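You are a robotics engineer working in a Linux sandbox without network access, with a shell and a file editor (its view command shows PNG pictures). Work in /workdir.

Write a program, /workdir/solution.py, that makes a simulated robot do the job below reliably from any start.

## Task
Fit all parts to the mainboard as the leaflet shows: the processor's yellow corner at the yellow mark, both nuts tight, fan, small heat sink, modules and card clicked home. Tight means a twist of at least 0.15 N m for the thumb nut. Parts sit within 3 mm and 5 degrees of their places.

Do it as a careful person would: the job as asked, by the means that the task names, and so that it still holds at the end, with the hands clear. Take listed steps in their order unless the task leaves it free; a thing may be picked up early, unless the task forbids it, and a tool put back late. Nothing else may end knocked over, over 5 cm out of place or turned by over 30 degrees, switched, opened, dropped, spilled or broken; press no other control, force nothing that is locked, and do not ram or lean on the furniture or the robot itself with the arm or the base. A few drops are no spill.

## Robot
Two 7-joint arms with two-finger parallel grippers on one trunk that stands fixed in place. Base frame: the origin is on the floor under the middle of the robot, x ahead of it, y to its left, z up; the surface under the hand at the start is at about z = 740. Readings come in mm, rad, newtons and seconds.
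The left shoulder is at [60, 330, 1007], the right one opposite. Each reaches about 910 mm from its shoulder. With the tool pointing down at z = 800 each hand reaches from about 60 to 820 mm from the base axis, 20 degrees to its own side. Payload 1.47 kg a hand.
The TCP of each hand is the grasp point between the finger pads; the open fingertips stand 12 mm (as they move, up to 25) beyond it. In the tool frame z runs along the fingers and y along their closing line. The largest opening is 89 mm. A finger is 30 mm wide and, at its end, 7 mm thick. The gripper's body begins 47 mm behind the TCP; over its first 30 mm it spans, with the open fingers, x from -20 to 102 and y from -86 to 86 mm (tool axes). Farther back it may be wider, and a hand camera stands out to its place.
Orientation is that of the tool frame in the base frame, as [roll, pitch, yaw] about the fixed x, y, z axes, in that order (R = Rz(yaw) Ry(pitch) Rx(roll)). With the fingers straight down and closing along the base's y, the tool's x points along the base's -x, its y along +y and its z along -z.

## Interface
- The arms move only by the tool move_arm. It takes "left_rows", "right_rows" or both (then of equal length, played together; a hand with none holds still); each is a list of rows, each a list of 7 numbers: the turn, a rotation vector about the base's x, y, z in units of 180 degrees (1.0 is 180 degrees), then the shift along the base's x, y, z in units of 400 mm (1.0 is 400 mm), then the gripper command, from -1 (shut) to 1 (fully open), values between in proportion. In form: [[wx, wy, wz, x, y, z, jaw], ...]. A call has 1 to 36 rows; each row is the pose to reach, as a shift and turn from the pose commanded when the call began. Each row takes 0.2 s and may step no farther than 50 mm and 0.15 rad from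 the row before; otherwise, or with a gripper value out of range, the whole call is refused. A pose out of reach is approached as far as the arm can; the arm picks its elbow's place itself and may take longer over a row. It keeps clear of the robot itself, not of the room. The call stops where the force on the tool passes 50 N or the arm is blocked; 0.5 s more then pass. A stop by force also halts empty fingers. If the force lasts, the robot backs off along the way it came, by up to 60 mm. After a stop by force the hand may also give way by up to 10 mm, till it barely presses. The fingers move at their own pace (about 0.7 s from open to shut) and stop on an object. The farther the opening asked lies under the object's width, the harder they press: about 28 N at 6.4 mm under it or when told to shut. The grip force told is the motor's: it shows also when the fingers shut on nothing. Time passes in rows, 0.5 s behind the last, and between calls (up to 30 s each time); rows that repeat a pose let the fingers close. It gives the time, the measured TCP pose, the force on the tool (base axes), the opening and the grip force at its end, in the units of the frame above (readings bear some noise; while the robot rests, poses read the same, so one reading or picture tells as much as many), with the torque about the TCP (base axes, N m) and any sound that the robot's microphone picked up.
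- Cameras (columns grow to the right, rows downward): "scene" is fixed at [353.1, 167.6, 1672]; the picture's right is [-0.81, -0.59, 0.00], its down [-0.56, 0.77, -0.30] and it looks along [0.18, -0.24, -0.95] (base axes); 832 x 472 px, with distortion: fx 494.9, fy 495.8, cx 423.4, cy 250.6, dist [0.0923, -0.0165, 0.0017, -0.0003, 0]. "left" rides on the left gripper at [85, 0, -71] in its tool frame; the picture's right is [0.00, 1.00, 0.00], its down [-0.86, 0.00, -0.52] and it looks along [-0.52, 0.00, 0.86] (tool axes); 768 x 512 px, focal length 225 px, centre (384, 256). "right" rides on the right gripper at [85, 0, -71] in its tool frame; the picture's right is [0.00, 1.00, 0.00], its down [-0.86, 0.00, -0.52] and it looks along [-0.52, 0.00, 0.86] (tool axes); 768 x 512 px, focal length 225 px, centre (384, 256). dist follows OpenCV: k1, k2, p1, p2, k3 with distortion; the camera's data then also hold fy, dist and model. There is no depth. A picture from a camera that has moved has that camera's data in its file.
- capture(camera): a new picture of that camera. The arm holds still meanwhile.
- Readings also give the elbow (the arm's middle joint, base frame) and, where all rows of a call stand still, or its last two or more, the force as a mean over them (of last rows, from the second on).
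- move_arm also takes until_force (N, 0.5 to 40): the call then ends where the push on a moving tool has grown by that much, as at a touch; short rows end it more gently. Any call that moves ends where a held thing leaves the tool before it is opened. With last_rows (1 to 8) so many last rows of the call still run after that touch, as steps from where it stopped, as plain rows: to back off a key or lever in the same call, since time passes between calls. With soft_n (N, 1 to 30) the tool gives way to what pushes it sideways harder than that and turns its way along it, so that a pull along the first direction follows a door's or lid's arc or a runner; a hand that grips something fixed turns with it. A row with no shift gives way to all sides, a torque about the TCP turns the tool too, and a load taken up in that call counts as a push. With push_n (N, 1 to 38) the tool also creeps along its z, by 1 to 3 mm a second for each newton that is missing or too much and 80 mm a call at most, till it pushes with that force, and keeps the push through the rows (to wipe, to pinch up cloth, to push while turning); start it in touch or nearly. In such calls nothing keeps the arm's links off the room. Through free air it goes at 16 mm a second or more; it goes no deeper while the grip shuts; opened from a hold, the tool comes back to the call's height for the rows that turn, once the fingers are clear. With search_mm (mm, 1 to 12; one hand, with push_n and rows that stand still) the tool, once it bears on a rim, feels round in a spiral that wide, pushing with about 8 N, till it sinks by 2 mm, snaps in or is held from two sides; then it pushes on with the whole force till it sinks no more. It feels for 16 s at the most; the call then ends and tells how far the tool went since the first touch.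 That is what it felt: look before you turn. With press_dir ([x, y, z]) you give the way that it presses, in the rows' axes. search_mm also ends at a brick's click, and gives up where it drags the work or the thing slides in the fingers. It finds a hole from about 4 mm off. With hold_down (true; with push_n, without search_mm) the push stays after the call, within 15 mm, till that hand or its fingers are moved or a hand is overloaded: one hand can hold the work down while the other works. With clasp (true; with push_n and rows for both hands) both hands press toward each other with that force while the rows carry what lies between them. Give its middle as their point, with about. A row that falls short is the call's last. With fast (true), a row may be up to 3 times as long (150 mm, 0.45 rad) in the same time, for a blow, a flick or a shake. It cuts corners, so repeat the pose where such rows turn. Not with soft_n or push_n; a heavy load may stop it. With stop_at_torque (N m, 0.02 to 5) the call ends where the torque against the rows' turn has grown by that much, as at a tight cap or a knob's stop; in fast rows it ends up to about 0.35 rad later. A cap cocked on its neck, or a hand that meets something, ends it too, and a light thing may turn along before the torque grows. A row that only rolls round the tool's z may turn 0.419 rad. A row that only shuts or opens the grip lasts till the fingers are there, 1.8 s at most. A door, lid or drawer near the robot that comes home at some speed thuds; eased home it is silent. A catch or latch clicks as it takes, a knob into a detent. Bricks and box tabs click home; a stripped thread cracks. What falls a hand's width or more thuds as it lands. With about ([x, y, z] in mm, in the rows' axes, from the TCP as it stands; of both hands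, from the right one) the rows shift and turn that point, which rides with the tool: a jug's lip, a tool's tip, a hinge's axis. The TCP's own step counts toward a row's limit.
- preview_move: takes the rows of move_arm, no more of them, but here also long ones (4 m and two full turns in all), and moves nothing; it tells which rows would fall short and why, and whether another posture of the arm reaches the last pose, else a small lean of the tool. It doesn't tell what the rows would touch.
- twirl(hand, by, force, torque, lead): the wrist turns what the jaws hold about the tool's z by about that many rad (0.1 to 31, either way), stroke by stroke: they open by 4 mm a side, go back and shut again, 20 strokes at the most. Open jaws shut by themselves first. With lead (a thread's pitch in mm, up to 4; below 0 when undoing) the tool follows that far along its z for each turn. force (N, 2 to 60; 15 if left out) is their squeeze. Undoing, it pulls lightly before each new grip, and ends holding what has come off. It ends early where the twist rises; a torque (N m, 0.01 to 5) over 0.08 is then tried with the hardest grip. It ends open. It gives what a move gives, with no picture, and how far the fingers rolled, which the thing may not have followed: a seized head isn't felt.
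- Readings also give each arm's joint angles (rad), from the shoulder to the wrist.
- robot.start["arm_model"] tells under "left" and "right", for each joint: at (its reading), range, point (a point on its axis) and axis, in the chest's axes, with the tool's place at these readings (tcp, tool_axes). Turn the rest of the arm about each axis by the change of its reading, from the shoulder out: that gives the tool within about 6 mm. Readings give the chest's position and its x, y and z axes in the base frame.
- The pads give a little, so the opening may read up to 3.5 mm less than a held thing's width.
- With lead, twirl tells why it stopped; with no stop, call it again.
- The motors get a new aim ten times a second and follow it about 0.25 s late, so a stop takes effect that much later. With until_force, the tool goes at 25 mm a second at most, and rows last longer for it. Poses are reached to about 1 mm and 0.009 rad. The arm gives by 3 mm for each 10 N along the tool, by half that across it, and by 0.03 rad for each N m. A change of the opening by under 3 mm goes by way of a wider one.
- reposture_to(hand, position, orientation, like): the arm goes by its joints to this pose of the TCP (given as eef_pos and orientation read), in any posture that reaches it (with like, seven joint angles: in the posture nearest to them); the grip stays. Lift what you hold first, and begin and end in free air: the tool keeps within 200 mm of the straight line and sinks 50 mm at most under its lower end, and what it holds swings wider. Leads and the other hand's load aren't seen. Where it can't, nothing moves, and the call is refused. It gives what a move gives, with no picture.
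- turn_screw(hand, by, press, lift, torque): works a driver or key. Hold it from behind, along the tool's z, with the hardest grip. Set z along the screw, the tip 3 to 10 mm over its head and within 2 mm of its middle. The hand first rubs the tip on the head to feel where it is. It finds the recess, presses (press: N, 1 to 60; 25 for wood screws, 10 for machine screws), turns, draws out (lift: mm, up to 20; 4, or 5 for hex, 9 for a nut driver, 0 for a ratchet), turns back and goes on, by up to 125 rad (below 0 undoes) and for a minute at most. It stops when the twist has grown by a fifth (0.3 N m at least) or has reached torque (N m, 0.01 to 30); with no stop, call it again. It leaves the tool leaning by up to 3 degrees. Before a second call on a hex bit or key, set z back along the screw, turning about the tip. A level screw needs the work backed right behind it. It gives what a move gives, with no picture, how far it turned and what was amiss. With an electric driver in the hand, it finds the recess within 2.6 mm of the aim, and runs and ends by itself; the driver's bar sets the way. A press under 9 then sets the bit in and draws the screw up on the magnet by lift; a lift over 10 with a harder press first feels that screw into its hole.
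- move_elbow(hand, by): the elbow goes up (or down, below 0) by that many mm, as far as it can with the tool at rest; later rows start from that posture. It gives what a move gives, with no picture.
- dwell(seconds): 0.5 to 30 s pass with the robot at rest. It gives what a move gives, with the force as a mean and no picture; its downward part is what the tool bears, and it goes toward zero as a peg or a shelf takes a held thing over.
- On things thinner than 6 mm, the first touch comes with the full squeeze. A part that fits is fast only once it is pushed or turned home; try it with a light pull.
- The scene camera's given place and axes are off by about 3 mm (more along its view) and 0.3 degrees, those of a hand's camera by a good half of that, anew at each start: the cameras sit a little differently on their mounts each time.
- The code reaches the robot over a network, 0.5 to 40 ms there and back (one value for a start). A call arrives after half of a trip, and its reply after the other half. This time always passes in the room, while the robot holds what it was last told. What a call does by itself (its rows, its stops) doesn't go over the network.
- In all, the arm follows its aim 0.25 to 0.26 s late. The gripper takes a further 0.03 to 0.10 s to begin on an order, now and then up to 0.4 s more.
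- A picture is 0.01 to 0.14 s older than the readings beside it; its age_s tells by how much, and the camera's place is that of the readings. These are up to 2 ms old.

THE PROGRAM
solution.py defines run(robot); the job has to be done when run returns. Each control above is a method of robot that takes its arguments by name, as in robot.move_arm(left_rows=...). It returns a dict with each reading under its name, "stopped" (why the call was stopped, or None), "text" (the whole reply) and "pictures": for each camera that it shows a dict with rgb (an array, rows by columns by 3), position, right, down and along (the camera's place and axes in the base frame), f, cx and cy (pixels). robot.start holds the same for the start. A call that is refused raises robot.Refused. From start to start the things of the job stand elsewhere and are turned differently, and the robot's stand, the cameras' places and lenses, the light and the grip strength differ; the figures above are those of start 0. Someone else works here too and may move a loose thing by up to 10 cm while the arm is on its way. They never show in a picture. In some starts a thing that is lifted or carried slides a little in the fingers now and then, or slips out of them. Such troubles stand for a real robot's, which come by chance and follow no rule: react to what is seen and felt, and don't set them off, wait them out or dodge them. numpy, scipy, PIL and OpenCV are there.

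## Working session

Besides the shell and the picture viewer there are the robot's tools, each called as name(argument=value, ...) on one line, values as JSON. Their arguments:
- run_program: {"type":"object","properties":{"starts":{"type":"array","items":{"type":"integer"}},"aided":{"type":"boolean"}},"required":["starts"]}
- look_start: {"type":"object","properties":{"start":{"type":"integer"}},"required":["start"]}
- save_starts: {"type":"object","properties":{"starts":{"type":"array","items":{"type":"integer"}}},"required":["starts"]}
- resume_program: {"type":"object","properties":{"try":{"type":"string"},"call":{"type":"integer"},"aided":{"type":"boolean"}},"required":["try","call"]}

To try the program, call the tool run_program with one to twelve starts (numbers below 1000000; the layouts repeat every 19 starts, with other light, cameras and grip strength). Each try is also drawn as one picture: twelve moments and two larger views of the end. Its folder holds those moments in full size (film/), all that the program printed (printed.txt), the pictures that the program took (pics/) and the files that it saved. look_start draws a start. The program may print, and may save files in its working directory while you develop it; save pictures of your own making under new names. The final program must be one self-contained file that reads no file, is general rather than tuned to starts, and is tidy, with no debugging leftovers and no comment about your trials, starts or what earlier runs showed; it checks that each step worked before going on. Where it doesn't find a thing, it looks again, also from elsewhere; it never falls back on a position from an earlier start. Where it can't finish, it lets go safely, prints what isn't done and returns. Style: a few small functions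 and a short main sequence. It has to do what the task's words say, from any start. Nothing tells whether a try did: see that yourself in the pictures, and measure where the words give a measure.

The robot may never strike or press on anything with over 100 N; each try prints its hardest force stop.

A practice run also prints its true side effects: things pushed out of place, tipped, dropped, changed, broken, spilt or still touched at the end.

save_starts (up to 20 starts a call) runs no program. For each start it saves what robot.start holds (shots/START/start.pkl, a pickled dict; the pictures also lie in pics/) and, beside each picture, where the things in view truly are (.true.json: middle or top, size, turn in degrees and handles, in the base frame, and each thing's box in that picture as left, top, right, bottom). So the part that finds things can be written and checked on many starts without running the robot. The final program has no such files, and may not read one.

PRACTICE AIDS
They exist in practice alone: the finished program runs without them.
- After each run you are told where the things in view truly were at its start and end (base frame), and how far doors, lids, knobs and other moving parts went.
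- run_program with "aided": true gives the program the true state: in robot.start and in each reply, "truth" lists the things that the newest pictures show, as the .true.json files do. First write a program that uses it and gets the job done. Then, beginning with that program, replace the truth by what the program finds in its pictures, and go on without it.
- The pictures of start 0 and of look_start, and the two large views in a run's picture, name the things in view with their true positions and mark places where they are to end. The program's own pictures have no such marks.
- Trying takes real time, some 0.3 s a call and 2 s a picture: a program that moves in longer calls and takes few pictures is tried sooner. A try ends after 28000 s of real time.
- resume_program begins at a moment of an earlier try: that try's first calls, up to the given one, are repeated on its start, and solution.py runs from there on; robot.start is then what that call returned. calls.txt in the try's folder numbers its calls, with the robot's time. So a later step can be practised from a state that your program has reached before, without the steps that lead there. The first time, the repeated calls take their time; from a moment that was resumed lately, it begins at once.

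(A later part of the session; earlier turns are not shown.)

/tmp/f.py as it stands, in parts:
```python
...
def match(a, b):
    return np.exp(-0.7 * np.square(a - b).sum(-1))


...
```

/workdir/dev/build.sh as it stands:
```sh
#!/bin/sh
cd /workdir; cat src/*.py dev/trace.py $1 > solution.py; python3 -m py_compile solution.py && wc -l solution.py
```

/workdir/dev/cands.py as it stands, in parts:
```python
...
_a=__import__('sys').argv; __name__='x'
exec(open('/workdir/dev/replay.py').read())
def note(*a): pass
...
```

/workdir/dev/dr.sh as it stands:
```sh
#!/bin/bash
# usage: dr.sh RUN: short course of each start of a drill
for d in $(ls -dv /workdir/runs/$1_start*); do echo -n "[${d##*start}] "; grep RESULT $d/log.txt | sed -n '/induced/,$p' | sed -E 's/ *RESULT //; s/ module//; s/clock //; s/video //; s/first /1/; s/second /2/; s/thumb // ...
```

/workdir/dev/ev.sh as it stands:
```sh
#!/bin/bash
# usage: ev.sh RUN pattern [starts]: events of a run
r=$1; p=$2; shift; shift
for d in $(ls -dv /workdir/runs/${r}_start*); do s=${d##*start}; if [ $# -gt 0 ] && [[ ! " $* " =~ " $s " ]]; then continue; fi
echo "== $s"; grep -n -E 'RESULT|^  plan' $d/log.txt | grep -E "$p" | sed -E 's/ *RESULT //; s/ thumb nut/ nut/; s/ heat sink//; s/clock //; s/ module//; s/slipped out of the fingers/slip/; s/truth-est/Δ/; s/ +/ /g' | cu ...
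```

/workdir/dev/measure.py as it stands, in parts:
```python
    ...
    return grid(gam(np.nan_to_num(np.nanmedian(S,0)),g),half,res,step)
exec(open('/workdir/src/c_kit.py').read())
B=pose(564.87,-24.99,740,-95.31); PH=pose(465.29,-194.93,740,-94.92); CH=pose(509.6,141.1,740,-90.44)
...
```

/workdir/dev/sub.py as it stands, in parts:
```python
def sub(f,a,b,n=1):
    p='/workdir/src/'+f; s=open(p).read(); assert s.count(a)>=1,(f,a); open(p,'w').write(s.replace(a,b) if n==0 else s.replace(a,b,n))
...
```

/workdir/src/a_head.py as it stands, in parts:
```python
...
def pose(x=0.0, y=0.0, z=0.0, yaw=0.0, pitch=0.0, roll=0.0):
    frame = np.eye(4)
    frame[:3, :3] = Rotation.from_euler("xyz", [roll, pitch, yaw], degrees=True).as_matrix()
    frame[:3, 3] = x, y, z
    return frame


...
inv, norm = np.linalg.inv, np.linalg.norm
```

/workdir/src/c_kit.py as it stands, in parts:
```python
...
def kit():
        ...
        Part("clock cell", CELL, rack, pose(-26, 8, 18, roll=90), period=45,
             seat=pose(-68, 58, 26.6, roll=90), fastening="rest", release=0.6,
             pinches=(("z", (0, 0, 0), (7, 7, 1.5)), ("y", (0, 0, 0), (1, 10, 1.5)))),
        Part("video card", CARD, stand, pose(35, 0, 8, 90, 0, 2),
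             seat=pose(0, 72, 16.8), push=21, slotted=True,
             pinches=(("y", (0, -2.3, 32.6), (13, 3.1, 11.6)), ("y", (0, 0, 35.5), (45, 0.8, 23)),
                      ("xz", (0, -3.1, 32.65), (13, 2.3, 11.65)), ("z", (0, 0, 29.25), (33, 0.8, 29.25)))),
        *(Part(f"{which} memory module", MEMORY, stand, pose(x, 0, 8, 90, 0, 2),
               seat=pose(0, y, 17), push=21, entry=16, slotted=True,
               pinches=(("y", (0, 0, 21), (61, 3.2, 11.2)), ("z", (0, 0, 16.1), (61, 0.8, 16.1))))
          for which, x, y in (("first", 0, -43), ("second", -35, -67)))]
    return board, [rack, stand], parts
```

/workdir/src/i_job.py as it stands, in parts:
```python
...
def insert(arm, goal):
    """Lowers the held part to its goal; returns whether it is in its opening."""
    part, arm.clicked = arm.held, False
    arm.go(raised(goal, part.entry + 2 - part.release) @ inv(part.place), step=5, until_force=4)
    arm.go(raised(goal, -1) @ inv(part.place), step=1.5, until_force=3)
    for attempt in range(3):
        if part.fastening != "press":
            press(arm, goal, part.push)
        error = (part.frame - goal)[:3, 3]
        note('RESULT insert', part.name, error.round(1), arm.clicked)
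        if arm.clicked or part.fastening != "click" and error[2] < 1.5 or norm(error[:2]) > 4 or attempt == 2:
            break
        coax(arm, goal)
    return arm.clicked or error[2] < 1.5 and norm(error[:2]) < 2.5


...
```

```bash
cd /workdir; cat > /tmp/a.py <<'EOF'
import glob,re,collections,numpy as np
D=collections.defaultdict(list); M=collections.defaultdict(float); N=collections.defaultdict(list)
for f in sorted(glob.glob('runs/0*/log.txt')):
    run=f.split('/')[1]
    if int(run[:3])<13: continue
    name=None; prev=0
    for l in open(f):
        if '=====' in l: name=l.split('===== ')[1].replace('first ','').replace('second ','').strip()
        m=re.match(r'  #\d+ (\d+)s (\w) (\w+) n(\d+).* f \[(.*?)\]',l)
        if m:
            fz=float(m[5].split()[2]); M[name]=max(M[name],fz)
            if 'snap' in l: D[name,m[3]].append(max(prev,fz))
            prev=fz
        if 'RESULT press_down' in l and 'False' in l and 'processor' not in l: N[name].append((run,l.split('False')[1].strip(),prev))
for k,v in sorted(D.items()): print(k,len(v),np.percentile(v,[0,25,50,75,90,100]).round(1))
print({k:v for k,v in M.items()})
for k,v in N.items(): print(k,v[:8])
EOF
python3 /tmp/a.py
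```

```text
('fan', 'coax') 14 [5.7 6.8 7.  7.1 7.3 7.3]
('fan', 'insert') 16 [-1.  -0.3  0.   0.1  0.8  3.8]
('fan', 'press') 53 [-14.8   3.1   3.7   4.9   6.1   9.2]
('fan', 'press_down') 3 [0.4 0.6 0.8 1.2 1.4 1.5]
('fan', 'unload') 1 [7.5 7.5 7.5 7.5 7.5 7.5]
('flash module', 'press') 73 [ 7.1  8.3  9.3 10.3 11.  11.4]
('flash module', 'press_down') 1 [10.3 10.3 10.3 10.3 10.3 10.3]
('memory module', 'press') 97 [12.8 15.8 17.3 19.2 20.1 21. ]
('memory module', 'press_down') 4 [ 9.1 13.4 15.2 16.  16.7 17.1]
('small heat sink', 'coax') 7 [4.7 6.4 7.4 7.4 7.5 7.5]
('small heat sink', 'insert') 25 [-1.2 -0.5  0.   0.2  0.4  0.5]
('small heat sink', 'press') 52 [1.  2.7 3.3 4.4 5.2 6.7]
('small heat sink', 'press_down') 1 [1.6 1.6 1.6 1.6 1.6 1.6]
('small heat sink', 'unload') 2 [6.5 7.  7.6 8.1 8.5 8.7]
('video card', 'press') 59 [12.7 15.  15.4 15.8 16.4 16.9]
{None: 1.8, 'processor': 13.8, 'large heat sink': 8.5, 'thumb nut': 8.2, 'screw thumb nut': 9.8, 'fan': 12.6, 'small heat sink': 25.1, 'flash module': 16.8, 'clock cell': 8.9, 'video card': 16.9, 'memory module': 24.5}
fan [('017_start114', '1.1', 10.9)]
flash module [('025_start177', '2.5', 15.5)]
memory module [('025_start182', '2.1', 21.8), ('025_start183', '0.9', 21.6)]
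```

```bash
cd /workdir; cat > /tmp/p.py <<'EOF'
import sys; sys.path.insert(0,'/workdir/dev')
from sub import *
sub('c_kit.py','seat=pose(0, y, 17), push=21, entry=16','seat=pose(0, y, 17), push=25, entry=16')
sub('i_job.py','    return arm.clicked or error[2] < 1.5 and norm(error[:2]) < 2.5','    return arm.clicked or error[2] < (4 if part.slotted else 1.5) and norm(error[:2]) < 2.5')
EOF
python3 /tmp/p.py; dev/build.sh; for s in 182 183; do grep -n 'RESULT' runs/025_start$s/log.txt | grep memory | cut -c1-170 | tail -8; done
```

```text
1720 solution.py
3747:  RESULT lost the first memory module is not home
3783:  RESULT found first memory module [553.5 -76.9 760.9] yaw 81.7 tilt [-0.  0.] 1.07  truth-est [ 0.5 -0.1 -0. ] yaw 82.0 tilt 1
3845:  RESULT insert first memory module [0.5 0.4 3.9] False
3869:  RESULT insert first memory module [0.3 0.3 3.7] False
3893:  RESULT insert first memory module [0.3 0.3 3.6] False
3946:  RESULT insert first memory module [0.5 0.1 3.9] False
3968:  RESULT insert first memory module [0.1 0.1 3.5] False
3991:  RESULT insert first memory module [-0.4  0.1 -1.2] True
2347:  RESULT found first memory module [439.4  88.5 739.6] yaw -8.7 tilt [-67.7   0.7] 1.11  truth-est [0.2 0.8 0.3] yaw -9.0 tilt 70
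2350:  RESULT shove first memory module 14.9 [436.   81.3 774.1] yaw -105.0 tilt [   0. -180.] [443.7 110.2 774.1] yaw -105.0 tilt [   0. -180.]
2355:  RESULT lost the first memory module had to be pushed free
2391:  RESULT found first memory module [440.3  92.  743.5] yaw 92.8 tilt [-61.9  79.7] 1.06  truth-est [-0.5  0.2 -0.5] yaw -11.0 tilt 90
2490:  RESULT insert first memory module [0.3 0.1 2.1] False
2512:  RESULT insert first memory module [0.2 0.1 2. ] False
2538:  RESULT insert first memory module [-0.   0.3  1. ] False
2570:  RESULT press_down first memory module False 0.9
```

```bash
cd /workdir; (cat dev/slippy.py; echo "def run(robot): drill(robot, ('processor','large','thumb','fan','small'), tight=True)") > /tmp/x.py; dev/build.sh /tmp/x.py
```

```text
1769 solution.py
```

run_program(starts=[218,219,220,221,222,223,224,225], aided=true)

```text
start 218: the program ran to its end; ended at 1023 s after 541 calls; force stops 0; side effects: none; picture: runs/029_start218/film.png
truly, at the start (base frame, mm): mainboard middle [624.0, 24.0, 762.0], turned -92.0 degrees; processor middle [504.0, -170.0, 761.0], turned -97.0 degrees; large heat sink middle [711.0, -166.0, 755.0], turned 38.0 degrees; clock cell middle [556.0, -174.0, 758.0], turned -97.0 degrees; thumb nut middle [489.0, -223.0, 764.0], turned -97.0 degrees; thumb nut middle [535.0, -228.0, 764.0], turned -97.0 degrees; processor fan middle [744.0, 211.0, 747.0], turned 102.0 degrees; small heat sink middle [791.0, -11.0, 749.0], turned 158.0 degrees; flash module middle [598.0, -206.0, 767.0], turned -97.0 degrees; video card middle [613.0, 175.0, 777.0], turned -1.0 degrees; memory module middle [614.0, 248.0, 764.0], turned -1.0 degrees; memory module middle [614.0, 213.0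, 764.0], turned -1.0 degrees; card holder middle [614.0, 213.0, 749.0], turned -91.0 degrees; large red button middle [558.0, 460.0, 755.0], turned -90.0 degrees; large green button middle [618.0, 460.0, 755.0], turned -90.0 degrees; large blue button middle [558.0, 520.0, 755.0], turned -90.0 degrees
truly, at the end (base frame, mm): mainboard middle [622.0, 23.0, 762.0], turned -92.0 degrees; large heat sink middle [640.0, 23.0, 782.0], turned 88.0 degrees; clock cell middle [556.0, -174.0, 758.0], turned -97.0 degrees; thumb nut middle [642.0, 72.0, 789.0], turned 113.0 degrees; thumb nut middle [639.0, -28.0, 790.0], turned -90.0 degrees; processor fan middle [640.0, 23.0, 799.0], turned 178.0 degrees; small heat sink middle [610.0, 89.0, 766.0], turned 178.0 degrees; flash module middle [598.0, -206.0, 767.0], turned -97.0 degrees; video card middle [613.0, 175.0, 777.0], turned -1.0 degrees; memory module middle [614.0, 248.0, 764.0], turned -1.0 degrees; memory module middle [614.0, 213.0, 764.0], turned -1.0 degrees; blue lead middle [517.0, -323.0, 742.0]; red lead middle [517.0, -438.0, 742.0]; parts holder middle [545.0, -199.0, 751.0], turned -97.0 degrees; large red button middle [558.0, 460.0, 755.0], turned -90.0 degrees; blue plug middle [640.0, -284.0, 746.0], turned -90.0 degrees
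Looking again, because the processor slipped out of the fingers.
Looking again, because the large heat sink slipped out of the fingers.
Looking again, because the first thumb nut slipped out of the fingers.
Looking again, because the second thumb nut slipped out of the fingers.
Looking again, because the fan slipped out of the fingers.
Looking again, because the small heat sink slipped out of the fingers.

start 219: the program ran to its end; ended at 1210 s after 549 calls; force stops 0; side effects: none; picture: runs/029_start219/film.png
truly, at the start (base frame, mm): mainboard middle [597.0, 58.0, 762.0], turned -86.0 degrees; processor middle [504.0, -94.0, 761.0], turned -84.0 degrees; large heat sink middle [756.0, 6.0, 755.0], turned 107.0 degrees; clock cell middle [556.0, -87.0, 758.0], turned -84.0 degrees; thumb nut middle [502.0, -149.0, 764.0], turned -84.0 degrees; thumb nut middle [548.0, -144.0, 764.0], turned -84.0 degrees; processor fan middle [771.0, 231.0, 747.0], turned 26.0 degrees; small heat sink middle [783.0, 167.0, 749.0], turned 2.0 degrees; flash module middle [604.0, -108.0, 767.0], turned -84.0 degrees; video card middle [601.0, 214.0, 777.0], turned -8.0 degrees; memory module middle [611.0, 286.0, 764.0], turned -8.0 degrees; memory module middle [606.0, 251.0, 764.0], turned -8.0 degrees; parts holder middle [551.0, -114.0, 751.0], turned -84.0 degrees; blue lead middle [518.0, -273.0, 742.0]; card holder middle [606.0, 252.0, 749.0], turned -98.0 degrees; blue plug middle [641.0, -234.0, 746.0], turned -90.0 degrees
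truly, at the end (base frame, mm): mainboard middle [596.0, 59.0, 762.0], turned -85.0 degrees; large heat sink middle [614.0, 61.0, 782.0], turned 94.0 degrees; clock cell middle [555.0, -87.0, 758.0], turned -84.0 degrees; thumb nut middle [610.0, 110.0, 789.0], turned 122.0 degrees; thumb nut middle [618.0, 10.0, 790.0], turned 25.0 degrees; processor fan middle [614.0, 61.0, 800.0], turned -176.0 degrees; small heat sink middle [576.0, 123.0, 766.0], turned 5.0 degrees; flash module middle [604.0, -108.0, 767.0], turned -84.0 degrees; video card middle [601.0, 214.0, 777.0], turned -8.0 degrees; memory module middle [611.0, 286.0, 764.0], turned -8.0 degrees; memory module middle [606.0, 251.0, 764.0], turned -8.0 degrees; blue lead middle [518.0, -273.0, 742.0]; red lead middle [517.0, -387.0, 742.0]; card holder middle [606.0, 252.0, 749.0], turned -98.0 degrees; blue plug middle [641.0, -312.0, 746.0], turned -90.0 degrees; red plug middle [641.0, -348.0, 746.0], turned -90.0 degrees
Looking again, because the processor slipped out of the fingers.
Looking again, because the large heat sink slipped out of the fingers.
Looking again, because the first thumb nut slipped out of the fingers.
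Looking again, because the second thumb nut slipped out of the fingers.
Looking again, because the fan slipped out of the fingers.
Looking again, because the small heat sink slipped out of the fingers.

start 220: the program ran to its end; ended at 1121 s after 601 calls; force stops 0; side effects: none; picture: runs/029_start220/film.png
truly, at the start (base frame, mm): mainboard middle [597.0, -83.0, 762.0], turned -98.0 degrees; processor middle [422.0, -249.0, 761.0], turned -96.0 degrees; large heat sink middle [739.0, -269.0, 755.0], turned -98.0 degrees; clock cell middle [474.0, -252.0, 758.0], turned -96.0 degrees; thumb nut middle [409.0, -302.0, 764.0], turned -96.0 degrees; thumb nut middle [455.0, -307.0, 764.0], turned -96.0 degrees; processor fan middle [733.0, 115.0, 747.0], turned 38.0 degrees; small heat sink middle [753.0, -22.0, 749.0], turned 71.0 degrees; flash module middle [518.0, -283.0, 767.0], turned -96.0 degrees; video card middle [581.0, 59.0, 777.0], turned -4.0 degrees; memory module middle [586.0, 131.0, 764.0], turned -4.0 degrees; memory module middle [584.0, 96.0, 764.0], turned -4.0 degrees; blue plug middle [590.0, -384.0, 746.0], turned -90.0 degrees; parts holder middle [464.0, -277.0, 751.0], turned -96.0 degrees; blue lead middle [467.0, -423.0, 742.0]; blue plug middle [590.0, -462.0, 746.0], turned -90.0 degrees
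truly, at the end (base frame, mm): mainboard middle [595.0, -80.0, 762.0], turned -97.0 degrees; large heat sink middle [612.0, -81.0, 782.0], turned -97.0 degrees; clock cell middle [474.0, -253.0, 758.0], turned -95.0 degrees; thumb nut middle [619.0, -33.0, 789.0], turned 55.0 degrees; thumb nut middle [606.0, -132.0, 790.0], turned -41.0 degrees; processor fan middle [612.0, -81.0, 800.0], turned 82.0 degrees; small heat sink middle [588.0, -13.0, 766.0], turned -97.0 degrees; flash module middle [517.0, -283.0, 767.0], turned -95.0 degrees; video card middle [581.0, 59.0, 777.0], turned -4.0 degrees; memory module middle [586.0, 131.0, 764.0], turned -4.0 degrees; memory module middle [584.0, 96.0, 764.0], turned -4.0 degrees; parts holder middle [464.0, -278.0, 751.0], turned -95.0 degrees; large red button middle [508.0, 360.0, 755.0], turned -90.0 degrees; blue lead middle [467.0, -423.0, 742.0]; large green button middle [568.0, 360.0, 755.0], turned -90.0 degrees; large purple button middle [568.0, 420.0, 755.0], turned -90.0 degrees
Looking again, because the processor slipped out of the fingers.
Looking again, because the fingers missed the processor.
Looking again, because the large heat sink slipped out of the fingers.
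Looking again, because the first thumb nut slipped out of the fingers.
Looking again, because the second thumb nut slipped out of the fingers.
Looking again, because the fan slipped out of the fingers.
Looking again, because the small heat sink slipped out of the fingers.

start 221: the program ran to its end; ended at 1396 s after 743 calls; force stops 0; side effects: none; picture: runs/029_start221/film.png
truly, at the start (base frame, mm): mainboard middle [566.0, -16.0, 762.0], turned -90.0 degrees; processor middle [457.0, -175.0, 761.0], turned -78.0 degrees; large heat sink middle [676.0, -199.0, 755.0], turned -92.0 degrees; clock cell middle [508.0, -162.0, 758.0], turned -78.0 degrees; thumb nut middle [460.0, -230.0, 764.0], turned -78.0 degrees; thumb nut middle [505.0, -220.0, 764.0], turned -78.0 degrees; processor fan middle [732.0, 124.0, 747.0], turned 153.0 degrees; small heat sink middle [736.0, 17.0, 749.0], turned -45.0 degrees; flash module middle [558.0, -179.0, 767.0], turned -78.0 degrees; video card middle [521.0, 105.0, 777.0], turned -3.0 degrees; memory module middle [525.0, 178.0, 764.0], turned -3.0 degrees; memory module middle [523.0, 143.0, 764.0], turned -3.0 degrees; card holder middle [523.0, 144.0, 749.0], turned -93.0 degrees; large red button middle [508.0, 410.0, 755.0], turned -90.0 degrees; parts holder middle [505.0, -190.0, 751.0], turned -78.0 degrees; large green button middle [568.0, 410.0, 755.0], turned -90.0 degrees
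truly, at the end (base frame, mm): mainboard middle [562.0, -14.0, 762.0], turned -89.0 degrees; large heat sink middle [581.0, -13.0, 782.0], turned -89.0 degrees; clock cell middle [507.0, -162.0, 758.0], turned -78.0 degrees; thumb nut middle [579.0, 36.0, 789.0], turned -18.0 degrees; thumb nut middle [581.0, -64.0, 790.0], turned 70.0 degrees; processor fan middle [581.0, -13.0, 800.0], turned -88.0 degrees; small heat sink middle [546.0, 52.0, 766.0], turned 1.0 degrees; flash module middle [558.0, -178.0, 767.0], turned -78.0 degrees; video card middle [521.0, 105.0, 777.0], turned -3.0 degrees; memory module middle [525.0, 178.0, 764.0], turned -3.0 degrees; memory module middle [523.0, 143.0, 764.0], turned -3.0 degrees; blue lead middle [468.0, -373.0, 742.0]; parts holder middle [505.0, -189.0, 751.0], turned -78.0 degrees; blue plug middle [591.0, -334.0, 746.0], turned -90.0 degrees; red lead middle [467.0, -487.0, 742.0]; blue plug middle [591.0, -412.0, 746.0], turned -90.0 degrees
Looking again, because the processor slipped out of the fingers.
Looking again, because the large heat sink slipped out of the fingers.
Looking again, because the first thumb nut slipped out of the fingers.
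Looking again, because the second thumb nut slipped out of the fingers.
Looking again, because the fingers missed the fan.
Looking again, because the fan slipped out of the fingers.
Looking again, because the fan did not go in.
Looking again, because the fan did not go in.
Looking again, because the small heat sink slipped out of the fingers.

start 222: the program ran to its end; ended at 1116 s after 575 calls; force stops 0; side effects: none; picture: runs/029_start222/film.png
truly, at the start (base frame, mm): mainboard middle [550.0, -37.0, 762.0], turned -94.0 degrees; processor middle [499.0, -203.0, 761.0], turned -82.0 degrees; large heat sink middle [712.0, -212.0, 755.0], turned 175.0 degrees; clock cell middle [550.0, -194.0, 758.0], turned -82.0 degrees; thumb nut middle [498.0, -257.0, 764.0], turned -82.0 degrees; thumb nut middle [544.0, -251.0, 764.0], turned -82.0 degrees; processor fan middle [730.0, 156.0, 747.0], turned 87.0 degrees; small heat sink middle [605.0, 147.0, 749.0], turned -134.0 degrees; flash module middle [599.0, -213.0, 767.0], turned -82.0 degrees; video card middle [465.0, 106.0, 777.0], turned 5.0 degrees; memory module middle [460.0, 179.0, 764.0], turned 5.0 degrees; memory module middle [462.0, 144.0, 764.0], turned 5.0 degrees; parts holder middle [546.0, -221.0, 751.0], turned -82.0 degrees; blue plug middle [591.0, -334.0, 746.0], turned -90.0 degrees; blue lead middle [468.0, -373.0, 742.0]; blue plug middle [591.0, -412.0, 746.0], turned -90.0 degrees
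truly, at the end (base frame, mm): mainboard middle [549.0, -37.0, 762.0], turned -94.0 degrees; large heat sink middle [566.0, -37.0, 782.0], turned -94.0 degrees; clock cell middle [550.0, -194.0, 758.0], turned -82.0 degrees; thumb nut middle [570.0, 12.0, 789.0], turned -26.0 degrees; thumb nut middle [563.0, -88.0, 790.0], turned -125.0 degrees; processor fan middle [566.0, -37.0, 799.0], turned -94.0 degrees; small heat sink middle [538.0, 30.0, 766.0], turned -94.0 degrees; flash module middle [599.0, -213.0, 767.0], turned -82.0 degrees; video card middle [465.0, 106.0, 777.0], turned 5.0 degrees; memory module middle [460.0, 179.0, 764.0], turned 5.0 degrees; memory module middle [462.0, 144.0, 764.0], turned 5.0 degrees; blue lead middle [468.0, -373.0, 742.0]; large red button middle [508.0, 410.0, 755.0], turned -90.0 degrees; large blue button middle [508.0, 470.0, 755.0], turned -90.0 degrees; parts holder middle [546.0, -221.0, 751.0], turned -82.0 degrees; large green button middle [568.0, 410.0, 755.0], turned -90.0 degrees
Looking again, because the processor slipped out of the fingers.
Looking again, because the large heat sink slipped out of the fingers.
Looking again, because the first thumb nut slipped out of the fingers.
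Looking again, because the second thumb nut slipped out of the fingers.
Looking again, because the fan slipped out of the fingers.
Looking again, because the small heat sink slipped out of the fingers.

start 223: the program ran to its end; ended at 1898 s after 791 calls; force stops 0; side effects: none; picture: runs/029_start223/film.png
truly, at the start (base frame, mm): mainboard middle [582.0, 7.0, 762.0], turned -89.0 degrees; processor middle [461.0, -139.0, 761.0], turned -94.0 degrees; large heat sink middle [712.0, -128.0, 755.0], turned -178.0 degrees; clock cell middle [513.0, -141.0, 758.0], turned -94.0 degrees; thumb nut middle [449.0, -193.0, 764.0], turned -94.0 degrees; thumb nut middle [495.0, -196.0, 764.0], turned -94.0 degrees; processor fan middle [630.0, 191.0, 747.0], turned -52.0 degrees; small heat sink middle [737.0, 21.0, 749.0], turned -42.0 degrees; flash module middle [557.0, -169.0, 767.0], turned -94.0 degrees; video card middle [455.0, 154.0, 777.0], turned -10.0 degrees; memory module middle [468.0, 226.0, 764.0], turned -10.0 degrees; memory module middle [462.0, 192.0, 764.0], turned -10.0 degrees; card holder middle [462.0, 192.0, 749.0], turned -100.0 degrees; parts holder middle [503.0, -166.0, 751.0], turned -94.0 degrees; blue lead middle [467.0, -323.0, 742.0]; blue plug middle [590.0, -284.0, 746.0], turned -90.0 degrees
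truly, at the end (base frame, mm): mainboard middle [582.0, 7.0, 762.0], turned -89.0 degrees; large heat sink middle [600.0, 9.0, 783.0], turned -88.0 degrees; clock cell middle [512.0, -141.0, 758.0], turned -94.0 degrees; thumb nut middle [599.0, 58.0, 788.0], turned -174.0 degrees; thumb nut middle [526.0, -153.0, 764.0], turned -83.0 degrees; processor fan middle [600.0, 10.0, 800.0], turned 91.0 degrees; small heat sink middle [566.0, 73.0, 766.0], turned 90.0 degrees; flash module middle [557.0, -170.0, 767.0], turned -94.0 degrees; video card middle [455.0, 154.0, 777.0], turned -10.0 degrees; memory module middle [468.0, 226.0, 764.0], turned -10.0 degrees; memory module middle [462.0, 192.0, 764.0], turned -10.0 degrees; blue lead middle [467.0, -323.0, 742.0]; red lead middle [467.0, -438.0, 742.0]; card holder middle [462.0, 192.0, 749.0], turned -100.0 degrees; large red button middle [508.0, 460.0, 755.0], turned -90.0 degrees; parts holder middle [503.0, -166.0, 751.0], turned -94.0 degrees
Looking again, because the processor slipped out of the fingers.
Looking again, because the large heat sink slipped out of the fingers.
Looking again, because the first thumb nut slipped out of the fingers.
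Looking again, because the second thumb nut slipped out of the fingers.
Looking again, because the fan slipped out of the fingers.
Looking again, because the small heat sink slipped out of the fingers.

start 224: the program ran to its end; ended at 2165 s after 1010 calls; force stops 0; side effects: none; picture: runs/029_start224/film.png
truly, at the start (base frame, mm): mainboard middle [553.0, -38.0, 762.0], turned -86.0 degrees; processor middle [426.0, -197.0, 761.0], turned -108.0 degrees; large heat sink middle [658.0, -251.0, 755.0], turned -34.0 degrees; clock cell middle [476.0, -211.0, 758.0], turned -108.0 degrees; thumb nut middle [402.0, -246.0, 764.0], turned -108.0 degrees; thumb nut middle [446.0, -260.0, 764.0], turned -108.0 degrees; processor fan middle [705.0, 161.0, 747.0], turned 82.0 degrees; small heat sink middle [689.0, 45.0, 749.0], turned 43.0 degrees; flash module middle [512.0, -250.0, 767.0], turned -108.0 degrees; video card middle [465.0, 90.0, 777.0], turned 3.0 degrees; memory module middle [460.0, 163.0, 764.0], turned 3.0 degrees; memory module middle [463.0, 128.0, 764.0], turned 3.0 degrees; card holder middle [462.0, 128.0, 749.0], turned -87.0 degrees; parts holder middle [460.0, -234.0, 751.0], turned -108.0 degrees; large red button middle [508.0, 410.0, 755.0], turned -90.0 degrees; blue lead middle [468.0, -373.0, 742.0]
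truly, at the end (base frame, mm): mainboard middle [550.0, -39.0, 762.0], turned -87.0 degrees; large heat sink middle [568.0, -38.0, 782.0], turned 93.0 degrees; clock cell middle [475.0, -211.0, 758.0], turned -108.0 degrees; thumb nut middle [566.0, 12.0, 789.0], turned -10.0 degrees; thumb nut middle [571.0, -88.0, 790.0], turned -24.0 degrees; processor fan middle [567.0, -35.0, 805.0], turned 94.0 degrees; small heat sink middle [532.0, 26.0, 766.0], turned 3.0 degrees; flash module middle [511.0, -250.0, 767.0], turned -108.0 degrees; video card middle [465.0, 90.0, 777.0], turned 3.0 degrees; memory module middle [460.0, 163.0, 764.0], turned 3.0 degrees; memory module middle [463.0, 128.0, 764.0], turned 3.0 degrees; blue lead middle [468.0, -373.0, 742.0]; parts holder middle [460.0, -233.0, 751.0], turned -108.0 degrees; blue plug middle [591.0, -334.0, 746.0], turned -90.0 degrees; red lead middle [467.0, -487.0, 742.0]; card holder middle [462.0, 128.0, 749.0], turned -87.0 degrees
Looking again, because the processor slipped out of the fingers.
Looking again, because the large heat sink slipped out of the fingers.
Looking again, because the first thumb nut slipped out of the fingers.
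Looking again, because the second thumb nut slipped out of the fingers.
Looking again, because the fan slipped out of the fingers.
Looking again, because the fingers missed the fan.
Looking again, because the small heat sink slipped out of the fingers.

start 225: the program ran to its end; ended at 1440 s after 730 calls; force stops 0; side effects: none; picture: runs/029_start225/film.png
truly, at the start (base frame, mm): mainboard middle [589.0, 20.0, 762.0], turned -95.0 degrees; processor middle [436.0, -131.0, 761.0], turned -104.0 degrees; large heat sink middle [673.0, -196.0, 755.0], turned 168.0 degrees; clock cell middle [487.0, -142.0, 758.0], turned -104.0 degrees; thumb nut middle [415.0, -181.0, 764.0], turned -104.0 degrees; thumb nut middle [460.0, -192.0, 764.0], turned -104.0 degrees; processor fan middle [682.0, 162.0, 747.0], turned 80.0 degrees; small heat sink middle [617.0, 186.0, 749.0], turned -164.0 degrees; flash module middle [525.0, -178.0, 767.0], turned -104.0 degrees; video card middle [484.0, 157.0, 777.0], turned 1.0 degrees; memory module middle [483.0, 230.0, 764.0], turned 1.0 degrees; memory module middle [483.0, 195.0, 764.0], turned 1.0 degrees; large green button middle [568.0, 460.0, 755.0], turned -90.0 degrees; large red button middle [508.0, 460.0, 755.0], turned -90.0 degrees; card holder middle [483.0, 196.0, 749.0], turned -89.0 degrees; large white button middle [628.0, 460.0, 755.0], turned -90.0 degrees
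truly, at the end (base frame, mm): mainboard middle [588.0, 20.0, 762.0], turned -95.0 degrees; large heat sink middle [605.0, 18.0, 782.0], turned 85.0 degrees; clock cell middle [484.0, -140.0, 758.0], turned -107.0 degrees; thumb nut middle [610.0, 68.0, 789.0], turned 52.0 degrees; thumb nut middle [602.0, -32.0, 790.0], turned -46.0 degrees; processor fan middle [605.0, 18.0, 799.0], turned 175.0 degrees; small heat sink middle [578.0, 87.0, 766.0], turned 176.0 degrees; flash module middle [521.0, -178.0, 767.0], turned -106.0 degrees; video card middle [484.0, 157.0, 777.0], turned 1.0 degrees; memory module middle [483.0, 230.0, 764.0], turned 1.0 degrees; memory module middle [483.0, 195.0, 764.0], turned 1.0 degrees; blue lead middle [468.0, -323.0, 742.0]; red lead middle [467.0, -437.0, 742.0]; card holder middle [483.0, 196.0, 749.0], turned -89.0 degrees; large red button middle [508.0, 460.0, 755.0], turned -90.0 degrees; parts holder middle [469.0, -162.0, 751.0], turned -107.0 degrees
Looking again, because the processor slipped out of the fingers.
Looking again, because the processor slipped out of the fingers.
Looking again, because the fingers missed the large heat sink.
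Looking again, because the large heat sink slipped out of the fingers.
Looking again, because the first thumb nut slipped out of the fingers.
Looking again, because the fingers missed the second thumb nut.
Looking again, because the second thumb nut slipped out of the fingers.
Looking again, because the fan slipped out of the fingers.
Looking again, because the small heat sink slipped out of the fingers.
```

```bash
cd /workdir; cp /tmp/final_024.py solution.py; dev/dr.sh 029
```

```text
[218] | L:slipped f press_down | L:slipped f large(F) | L:slipped f 1nut(F) | L:slipped f 2nut(F) 2nut(F) screw screw screw screw | L:slipped untangle f press_down | L:slipped f small(T) 
[219] | L:slipped f press_down | L:slipped f f f large(F) large(F) | L:slipped f | L:slipped f screw screw screw screw | L:slipped f f fan(F) fan(T) | L:slipped f press_down 
[220] | L:slipped f L:missed f processor(F) press_down untangle | L:slipped f | L:slipped f 1nut(F) | L:slipped f 2nut(F) screw screw screw screw | L:slipped f fan(F) fan(T) | L:slipped f small(T) 
[221] | L:slipped f processor(F) press_down | L:slipped f | L:slipped f | L:slipped f screw screw screw screw L:missed f | L:slipped f fan(F) fan(F) fan(F) fan(F) fan(F) fan(F) fan(F) fan(F) L:did f fan(F) fan(F) fan(F) fan(F) fan(F) fan(F) fan(F) fan(F) fan(F) L:did f fan(T) | L:slipped f small(F) small(T) 
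[222] | L:slipped f processor(F) press_down | L:slipped f large(F) | L:slipped f 1nut(F) untangle | L:slipped f screw screw screw screw | L:slipped f fan(T) | L:slipped f small(T) 
[223] | L:slipped f press_down | L:slipped f large(F) | L:slipped <stopped Trouble('the 1nut cannot be found') > | L:slipped f f 2nut(F) 2nut(F) screw screw screw <stopped Trouble('the 1nut cannot be found') > | L:slipped f fan(F) fan(T) | L:slipped f small(T) 
[224] | L:slipped f processor(F) press_down | L:slipped f large(F) large(F) | L:slipped f 1nut(F) 1nut(F) | L:slipped f 2nut(F) 2nut(F) screw screw screw screw | L:slipped f f L:missed f <stopped Trouble('the fan cannot be found') > | L:slipped f small(T) 
[225] | L:slipped f processor(F) press_down L:missed f | L:slipped f f f large(F) | L:slipped f 1nut(F) L:missed f | L:slipped f 2nut(F) screw screw screw screw | L:slipped f fan(T) | L:slipped f small(F) small(T) 
```

```bash
cd /workdir; dev/ev.sh 029 'fan' 221 224 | cut -c1-150; n=$(grep -n 'RESULT found fan' runs/029_start224/log.txt | tail -1 | cut -d: -f1); sed -n "$n,$((n+50))p" runs/029_start224/log.txt | grep -E 'look|judge fan|truth' | cut -c1-150 | head -36
```

```text
== 221
526: plan fan 9.8 [l 4.9 w50 tip [0. 0. 2.] tilt 0 st 628 tw -102] [l 4.9 w50 tip [0. 0. 2.] tilt 0 st 555 tw -56]
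537:lost the fingers missed the fan
576:found fan [679.8 157.1 740.4] yaw 155.6 tilt [0. 0.] 1.39 Δ [ 0.2 -0.1 -0.9] yaw 155.0 tilt 0
578: plan fan 9.5 [l 4.5 w50 tip [0. 0. 2.] tilt 0 st 568 tw -99] [l 4.9 w50 tip [0. 0. 2.] tilt 0 st 555 tw -56]
588:induced fan 2 10
591:lost the fan slip
638:found fan [674.1 146.3 740.3] yaw 67.8 tilt [ 0. -0.] 1.43 Δ [-0.1 -0.3 -0.8] yaw 158.0 tilt 0
640: plan fan 8.9 [l 4.0 w50 tip [0. 0. 2.] tilt 0 st 565 tw -6] [l 4.9 w50 tip [0. 0. 2.] tilt 0 st 554 tw -56]
672:insert fan [ 0.6 -0.3 -0.1] False
676:insert fan [-4.2 -6.5 -3.6] False
702:insert fan [-0.1 -0.1 -3.6] False
708:insert fan [-11. 1.1 -3.7] False
728:insert fan [2.7 0.2 1.9] False
733:insert fan [-7.9 -3.8 1. ] False
758:insert fan [ 1.7 -0. 6. ] False
763:insert fan [-3.1 -8.2 4.4] False
774:lost the fan did not go in
812:found fan [730.1 193. 740.3] yaw 168.5 tilt [-0. 0.] 1.45 Δ [-0.1 0. -0.9] yaw 168.0 tilt 0
814: plan fan 9.7 [l 4.8 w50 tip [0. 0. 2.] tilt 0 st 608 tw -90] [l 4.9 w50 tip [0. 0. 2.] tilt 0 st 551 tw -56]
848:insert fan [-0.7 -0.1 -1.6] False
852:insert fan [-3.1 -2.4 -3. ] False
857:insert fan [-4.2 2.4 -3. ] False
892:insert fan [ 1.3 0.4 -2.6] False
900:insert fan [-3. -4.9 -3. ] False
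926:insert fan [ 1.5 0.6 -2.6] False
930:insert fan [-4.4 2.3 -3. ] False
957:insert fan [-0.6 -0.8 -2.8] False
963:insert fan [-4.8 0.7 -2.7] False
972:lost the fan did not go in
1010:found fan [729.6 192.1 740.4] yaw 168.2 tilt [0. 0.] 1.47 Δ [ 0.4 -0.1 -0.9] yaw -102.0 tilt 0
1012: plan fan 9.5 [l 4.7 w50 tip [0. 0. 2.] tilt 0 st 608 tw -90] [l 4.9 w50 tip [0. 0. 2.] tilt 0 st 550 tw -56]
1059:insert fan [ 0.3 0.5 -3.7] True
== 224
637: plan fan 10.2 [l 5.7 w50 tip [0. 0. 2.] tilt 0 st 589 tw -83] [l 4.4 w50 tip [0. 0. 2.] tilt 0 st 555 tw -51]
647:induced fan 10 11
650:lost the fan slip
698:found fan [569.3 -41. 789.4] yaw -177.9 tilt [ -0. 180.] 0.58 Δ [-0.3 6. 23.2] yaw 94.0 tilt 1
700: plan fan 33.1 [r 14.7 w50 tip [-35.4 0. 13.2] tilt 20 st 463 tw -79] [l 4.4 w50 tip [0. 0. 2.] tilt 0 st 555 tw -51]
927:found fan [569.6 -40.4 789.7] yaw -176.4 tilt [ 0.1 177.7] 0.55 Δ [-0.4 6. 22.8] yaw 94.0 tilt 1
928: plan fan 36.4 [r 18.0 w50 tip [34.7 0. 16.8] tilt 26 st 470 tw 96] [l 4.4 w50 tip [0. 0. 2.] tilt 0 st 555 tw -51]
946:lost the fingers missed the fan
1091:found fan [568.1 -42.6 791.9] yaw -87.3 tilt [ -0.1 173.1] 0.47 Δ [-0.9 8.5 20.6] yaw 94.0 tilt 1
1093: plan fan 31.4 [r 13.0 w50 tip [33.7 0. 17.9] tilt 13 st 479 tw -75] [l 4.4 w50 tip [0. 0. 2.] tilt 0 st 555 tw -51]
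1619:stopped Trouble('the fan cannot be found') 
  RESULT found fan [568.1 -42.6 791.9] yaw -87.3 tilt [ -0.1 173.1] 0.47  truth-est [-0.9  8.5 20.6] yaw 94.0 tilt 1
  #686 look v107
  judge fan [568.7 -40.5 791.5] yaw 92.8 tilt [   0.1 -173.2] moved [-2.1 -0.7  0.1  0.1 -0.1 -0. ] edges 0.37 like 0.42
      truth-est [-0.9  8.5 20.6] yaw 94.0 tilt 1
  #690 look v108
  #694 look v109
  #698 look v110
      truth-est [-0.5  0.3 -0.5] yaw -87.0 tilt 0
  judge fan [568.9 -37.2 791.5] yaw -86.9 tilt [-0.1 -0.3] moved [-1.1  0.5  0.  -0.1 -0.3  0.1] edges 0.41 like 0.63
  #700 1452s r look_at n4  at [570.5 -34.9 849.3] e [ 1.6  2.3 -0.7] [-0.  -0.1  0.3] f [-0.3 -0.3 -0.3] w 60.9 q7 1.46 tw 100 st 521  
  #702 look v111
  #707 look v112
  #711 look v113
  judge fan [568.9 -38.5 791.7] yaw -86.4 tilt [-0.2 -0.1] moved [ 0.2  0.4  0.2 -0.2 -0.1  0.6] edges 0.27 like 0.56
  judge fan [568.7 -33.4 799.6] yaw -135.6 tilt [0. 0.] moved [ 3.2  1.8 -0.   0.   0.   1.6] edges 0.19 like 0.54
  judge fan [570.4 -28.9 810.4] yaw 150.7 tilt [   0. -180.] moved [-0.5  0.6  0.  -0.   0.   2.5] edges 0.23 like 0.50
  judge fan [569.6 -54.3 806.2] yaw -65.5 tilt [  -0. -180.] moved [-0.9  0.7  0.1  0.   0.   1.2] edges 0.22 like 0.51
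  judge fan [569.6 -32.  814.4] yaw 45.3 tilt [   0. -180.] moved [ 1.5 -1.4  0.2 -0.   0.  -2.5] edges 0.20 like 0.47
  judge fan [569.6 -32.  814.4] yaw -134.8 tilt [  -0. -180.] moved [-1.5  1.4  0.3  0.   0.  -2.5] edges 0.22 like 0.47
  judge fan [568.8 -33.6 799.6] yaw 43.7 tilt [-0. -0.] moved [-3.2 -2.   0.  -0.  -0.   1. ] edges 0.21 like 0.55
  judge fan [568.7 -33.4 799.6] yaw -135.6 tilt [0. 0.] moved [ 3.2  1.8 -0.   0.   0.   1.6] edges 0.19 like 0.54
  judge fan [568.6 -33.5 799.4] yaw -46.5 tilt [ 0. -0.] moved [ 1.8 -3.2 -0.1  0.  -0.   0.8] edges 0.19 like 0.55
  judge fan [568.8 -33.7 799.4] yaw 132.7 tilt [-0.  0.] moved [-2.   3.3 -0.2 -0.   0.  -0. ] edges 0.22 like 0.55
  judge fan [569.6 -32.  814.4] yaw 135.3 tilt [  0. 180.] moved [ 1.4  1.5  0.2 -0.  -0.  -2.5] edges 0.21 like 0.47
  judge fan [569.6 -32.  814.5] yaw -44.7 tilt [  -0. -180.] moved [-1.4 -1.5  0.2  0.   0.  -2.5] edges 0.21 like 0.47
  judge fan [568.  -40.7 790.4] yaw 92.3 tilt [  -0.3 -173.5] moved [-0.1  1.2  2.6  4.6  3.2  0.7] edges 0.26 like 0.51
  judge fan [568.5 -37.6 794.5] yaw -84.8 tilt [  3.9 -13.6] moved [ -0.8  -2.6   4.4 -15.7   3.7  -4.7] edges 0.45 like 0.62
  judge fan [568.  -41.7 787.9] yaw -88.4 tilt [  -0.1 -176.9] moved [-0.6 -2.3  5.5 -0.8  1.4  0.9] edges 0.39 like 0.52
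  judge fan [568.7 -42.1 775.4] yaw -88.9 tilt [ 3.1 -2.3] moved [ 0.4 -0.1 -2.5  4.7  0.9 -1.7] edges 0.15 like 0.45
  judge fan [569.  -42.4 775.9] yaw 92.6 tilt [-6.1  9.2] moved [-0.7 -0.1 -2.  -7.7  5.9 -0.8] edges 0.16 like 0.45
  judge fan [568.6 -41.5 791.3] yaw -87.7 tilt [  0.  176.2] moved [-0.7 -0.7  1.7 -2.4 -0.5  0.5] edges 0.23 like 0.49
  judge fan [568.  -40.7 790.4] yaw 92.3 tilt [  -0.3 -173.5] moved [-0.1  1.2  2.6  4.6  3.2  0.7] edges 0.26 like 0.51
  judge fan [568.5 -40.6 789.5] yaw 3.4 tilt [  -0.1 -178.6] moved [ 0.7  0.3  3.4  1.7 -0.5 -0.6] edges 0.32 like 0.50
  judge fan [567.6 -40.8 790. ] yaw -178.7 tilt [   0.2 -175.7] moved [-1.6 -0.1  3.  -0.6  5.8  1.4] edges 0.33 like 0.51
  judge fan [568.7 -42.1 775.3] yaw -178.8 tilt [1.9 2.9] moved [ 0.1  0.4 -2.6 -1.3  4.5 -1.5] edges 0.16 like 0.44
  judge fan [568.7 -42.1 775.5] yaw 1.0 tilt [-2.6 -3. ] moved [-0.1 -0.5 -2.4  0.7 -4.6 -1.7] edges 0.16 like 0.45
```

```bash
cd /workdir; ls; ls src dev; wc -l src/*; cat dev/final.py; cat dev/build.sh
```

```text
__pycache__
dev
pics
runs
shots
solution.py
src
start0
dev:
ba.py
build.sh
cands.py
cpucheck.py
dr.sh
drops.py
drun.sh
dtest.py
ev.sh
final.py
fv.py
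geo.py
layouts.pkl
lib0.py
lib1.py
measure.py
mont.py
off.py
prof.py
replay.py
res.sh
sinks.py
slippy.py
sub.py
trace.py

src:
a_head.py
b_shape.py
c_kit.py
d_fit.py
e_search.py
e_tumble.py
f_arm.py
g_bench.py
h_plan.py
i_job.py
   77 src/a_head.py
  106 src/b_shape.py
  139 src/c_kit.py
  170 src/d_fit.py
   96 src/e_search.py
  170 src/e_tumble.py
  198 src/f_arm.py
  218 src/g_bench.py
  146 src/h_plan.py
  355 src/i_job.py
 1675 total
"""Builds the final program: the sources without the lines that only log."""
import glob, re, sys
text = ''.join(open(f).read() for f in sorted(glob.glob('/workdir/src/*.py')))
lines = [l for l in text.split('\n') if not re.match(r"\s*(note\(|trace\(|_T\[)", l)]
text = '\n'.join(lines)
assert not re.search(r'\b(note|trace|truth_of|told|desc)\(|_T\[', text)
open(sys.argv[1] if len(sys.argv) > 1 else '/workdir/solution.py', 'w').write(text)
compile(text, 'solution.py', 'exec')
print(len(lines), 'lines; longest', max(map(len, lines)), '; over 120:', sum(len(l) > 120 for l in lines))
#!/bin/sh
cd /workdir; cat src/*.py dev/trace.py $1 > solution.py; python3 -m py_compile solution.py && wc -l solution.py
```

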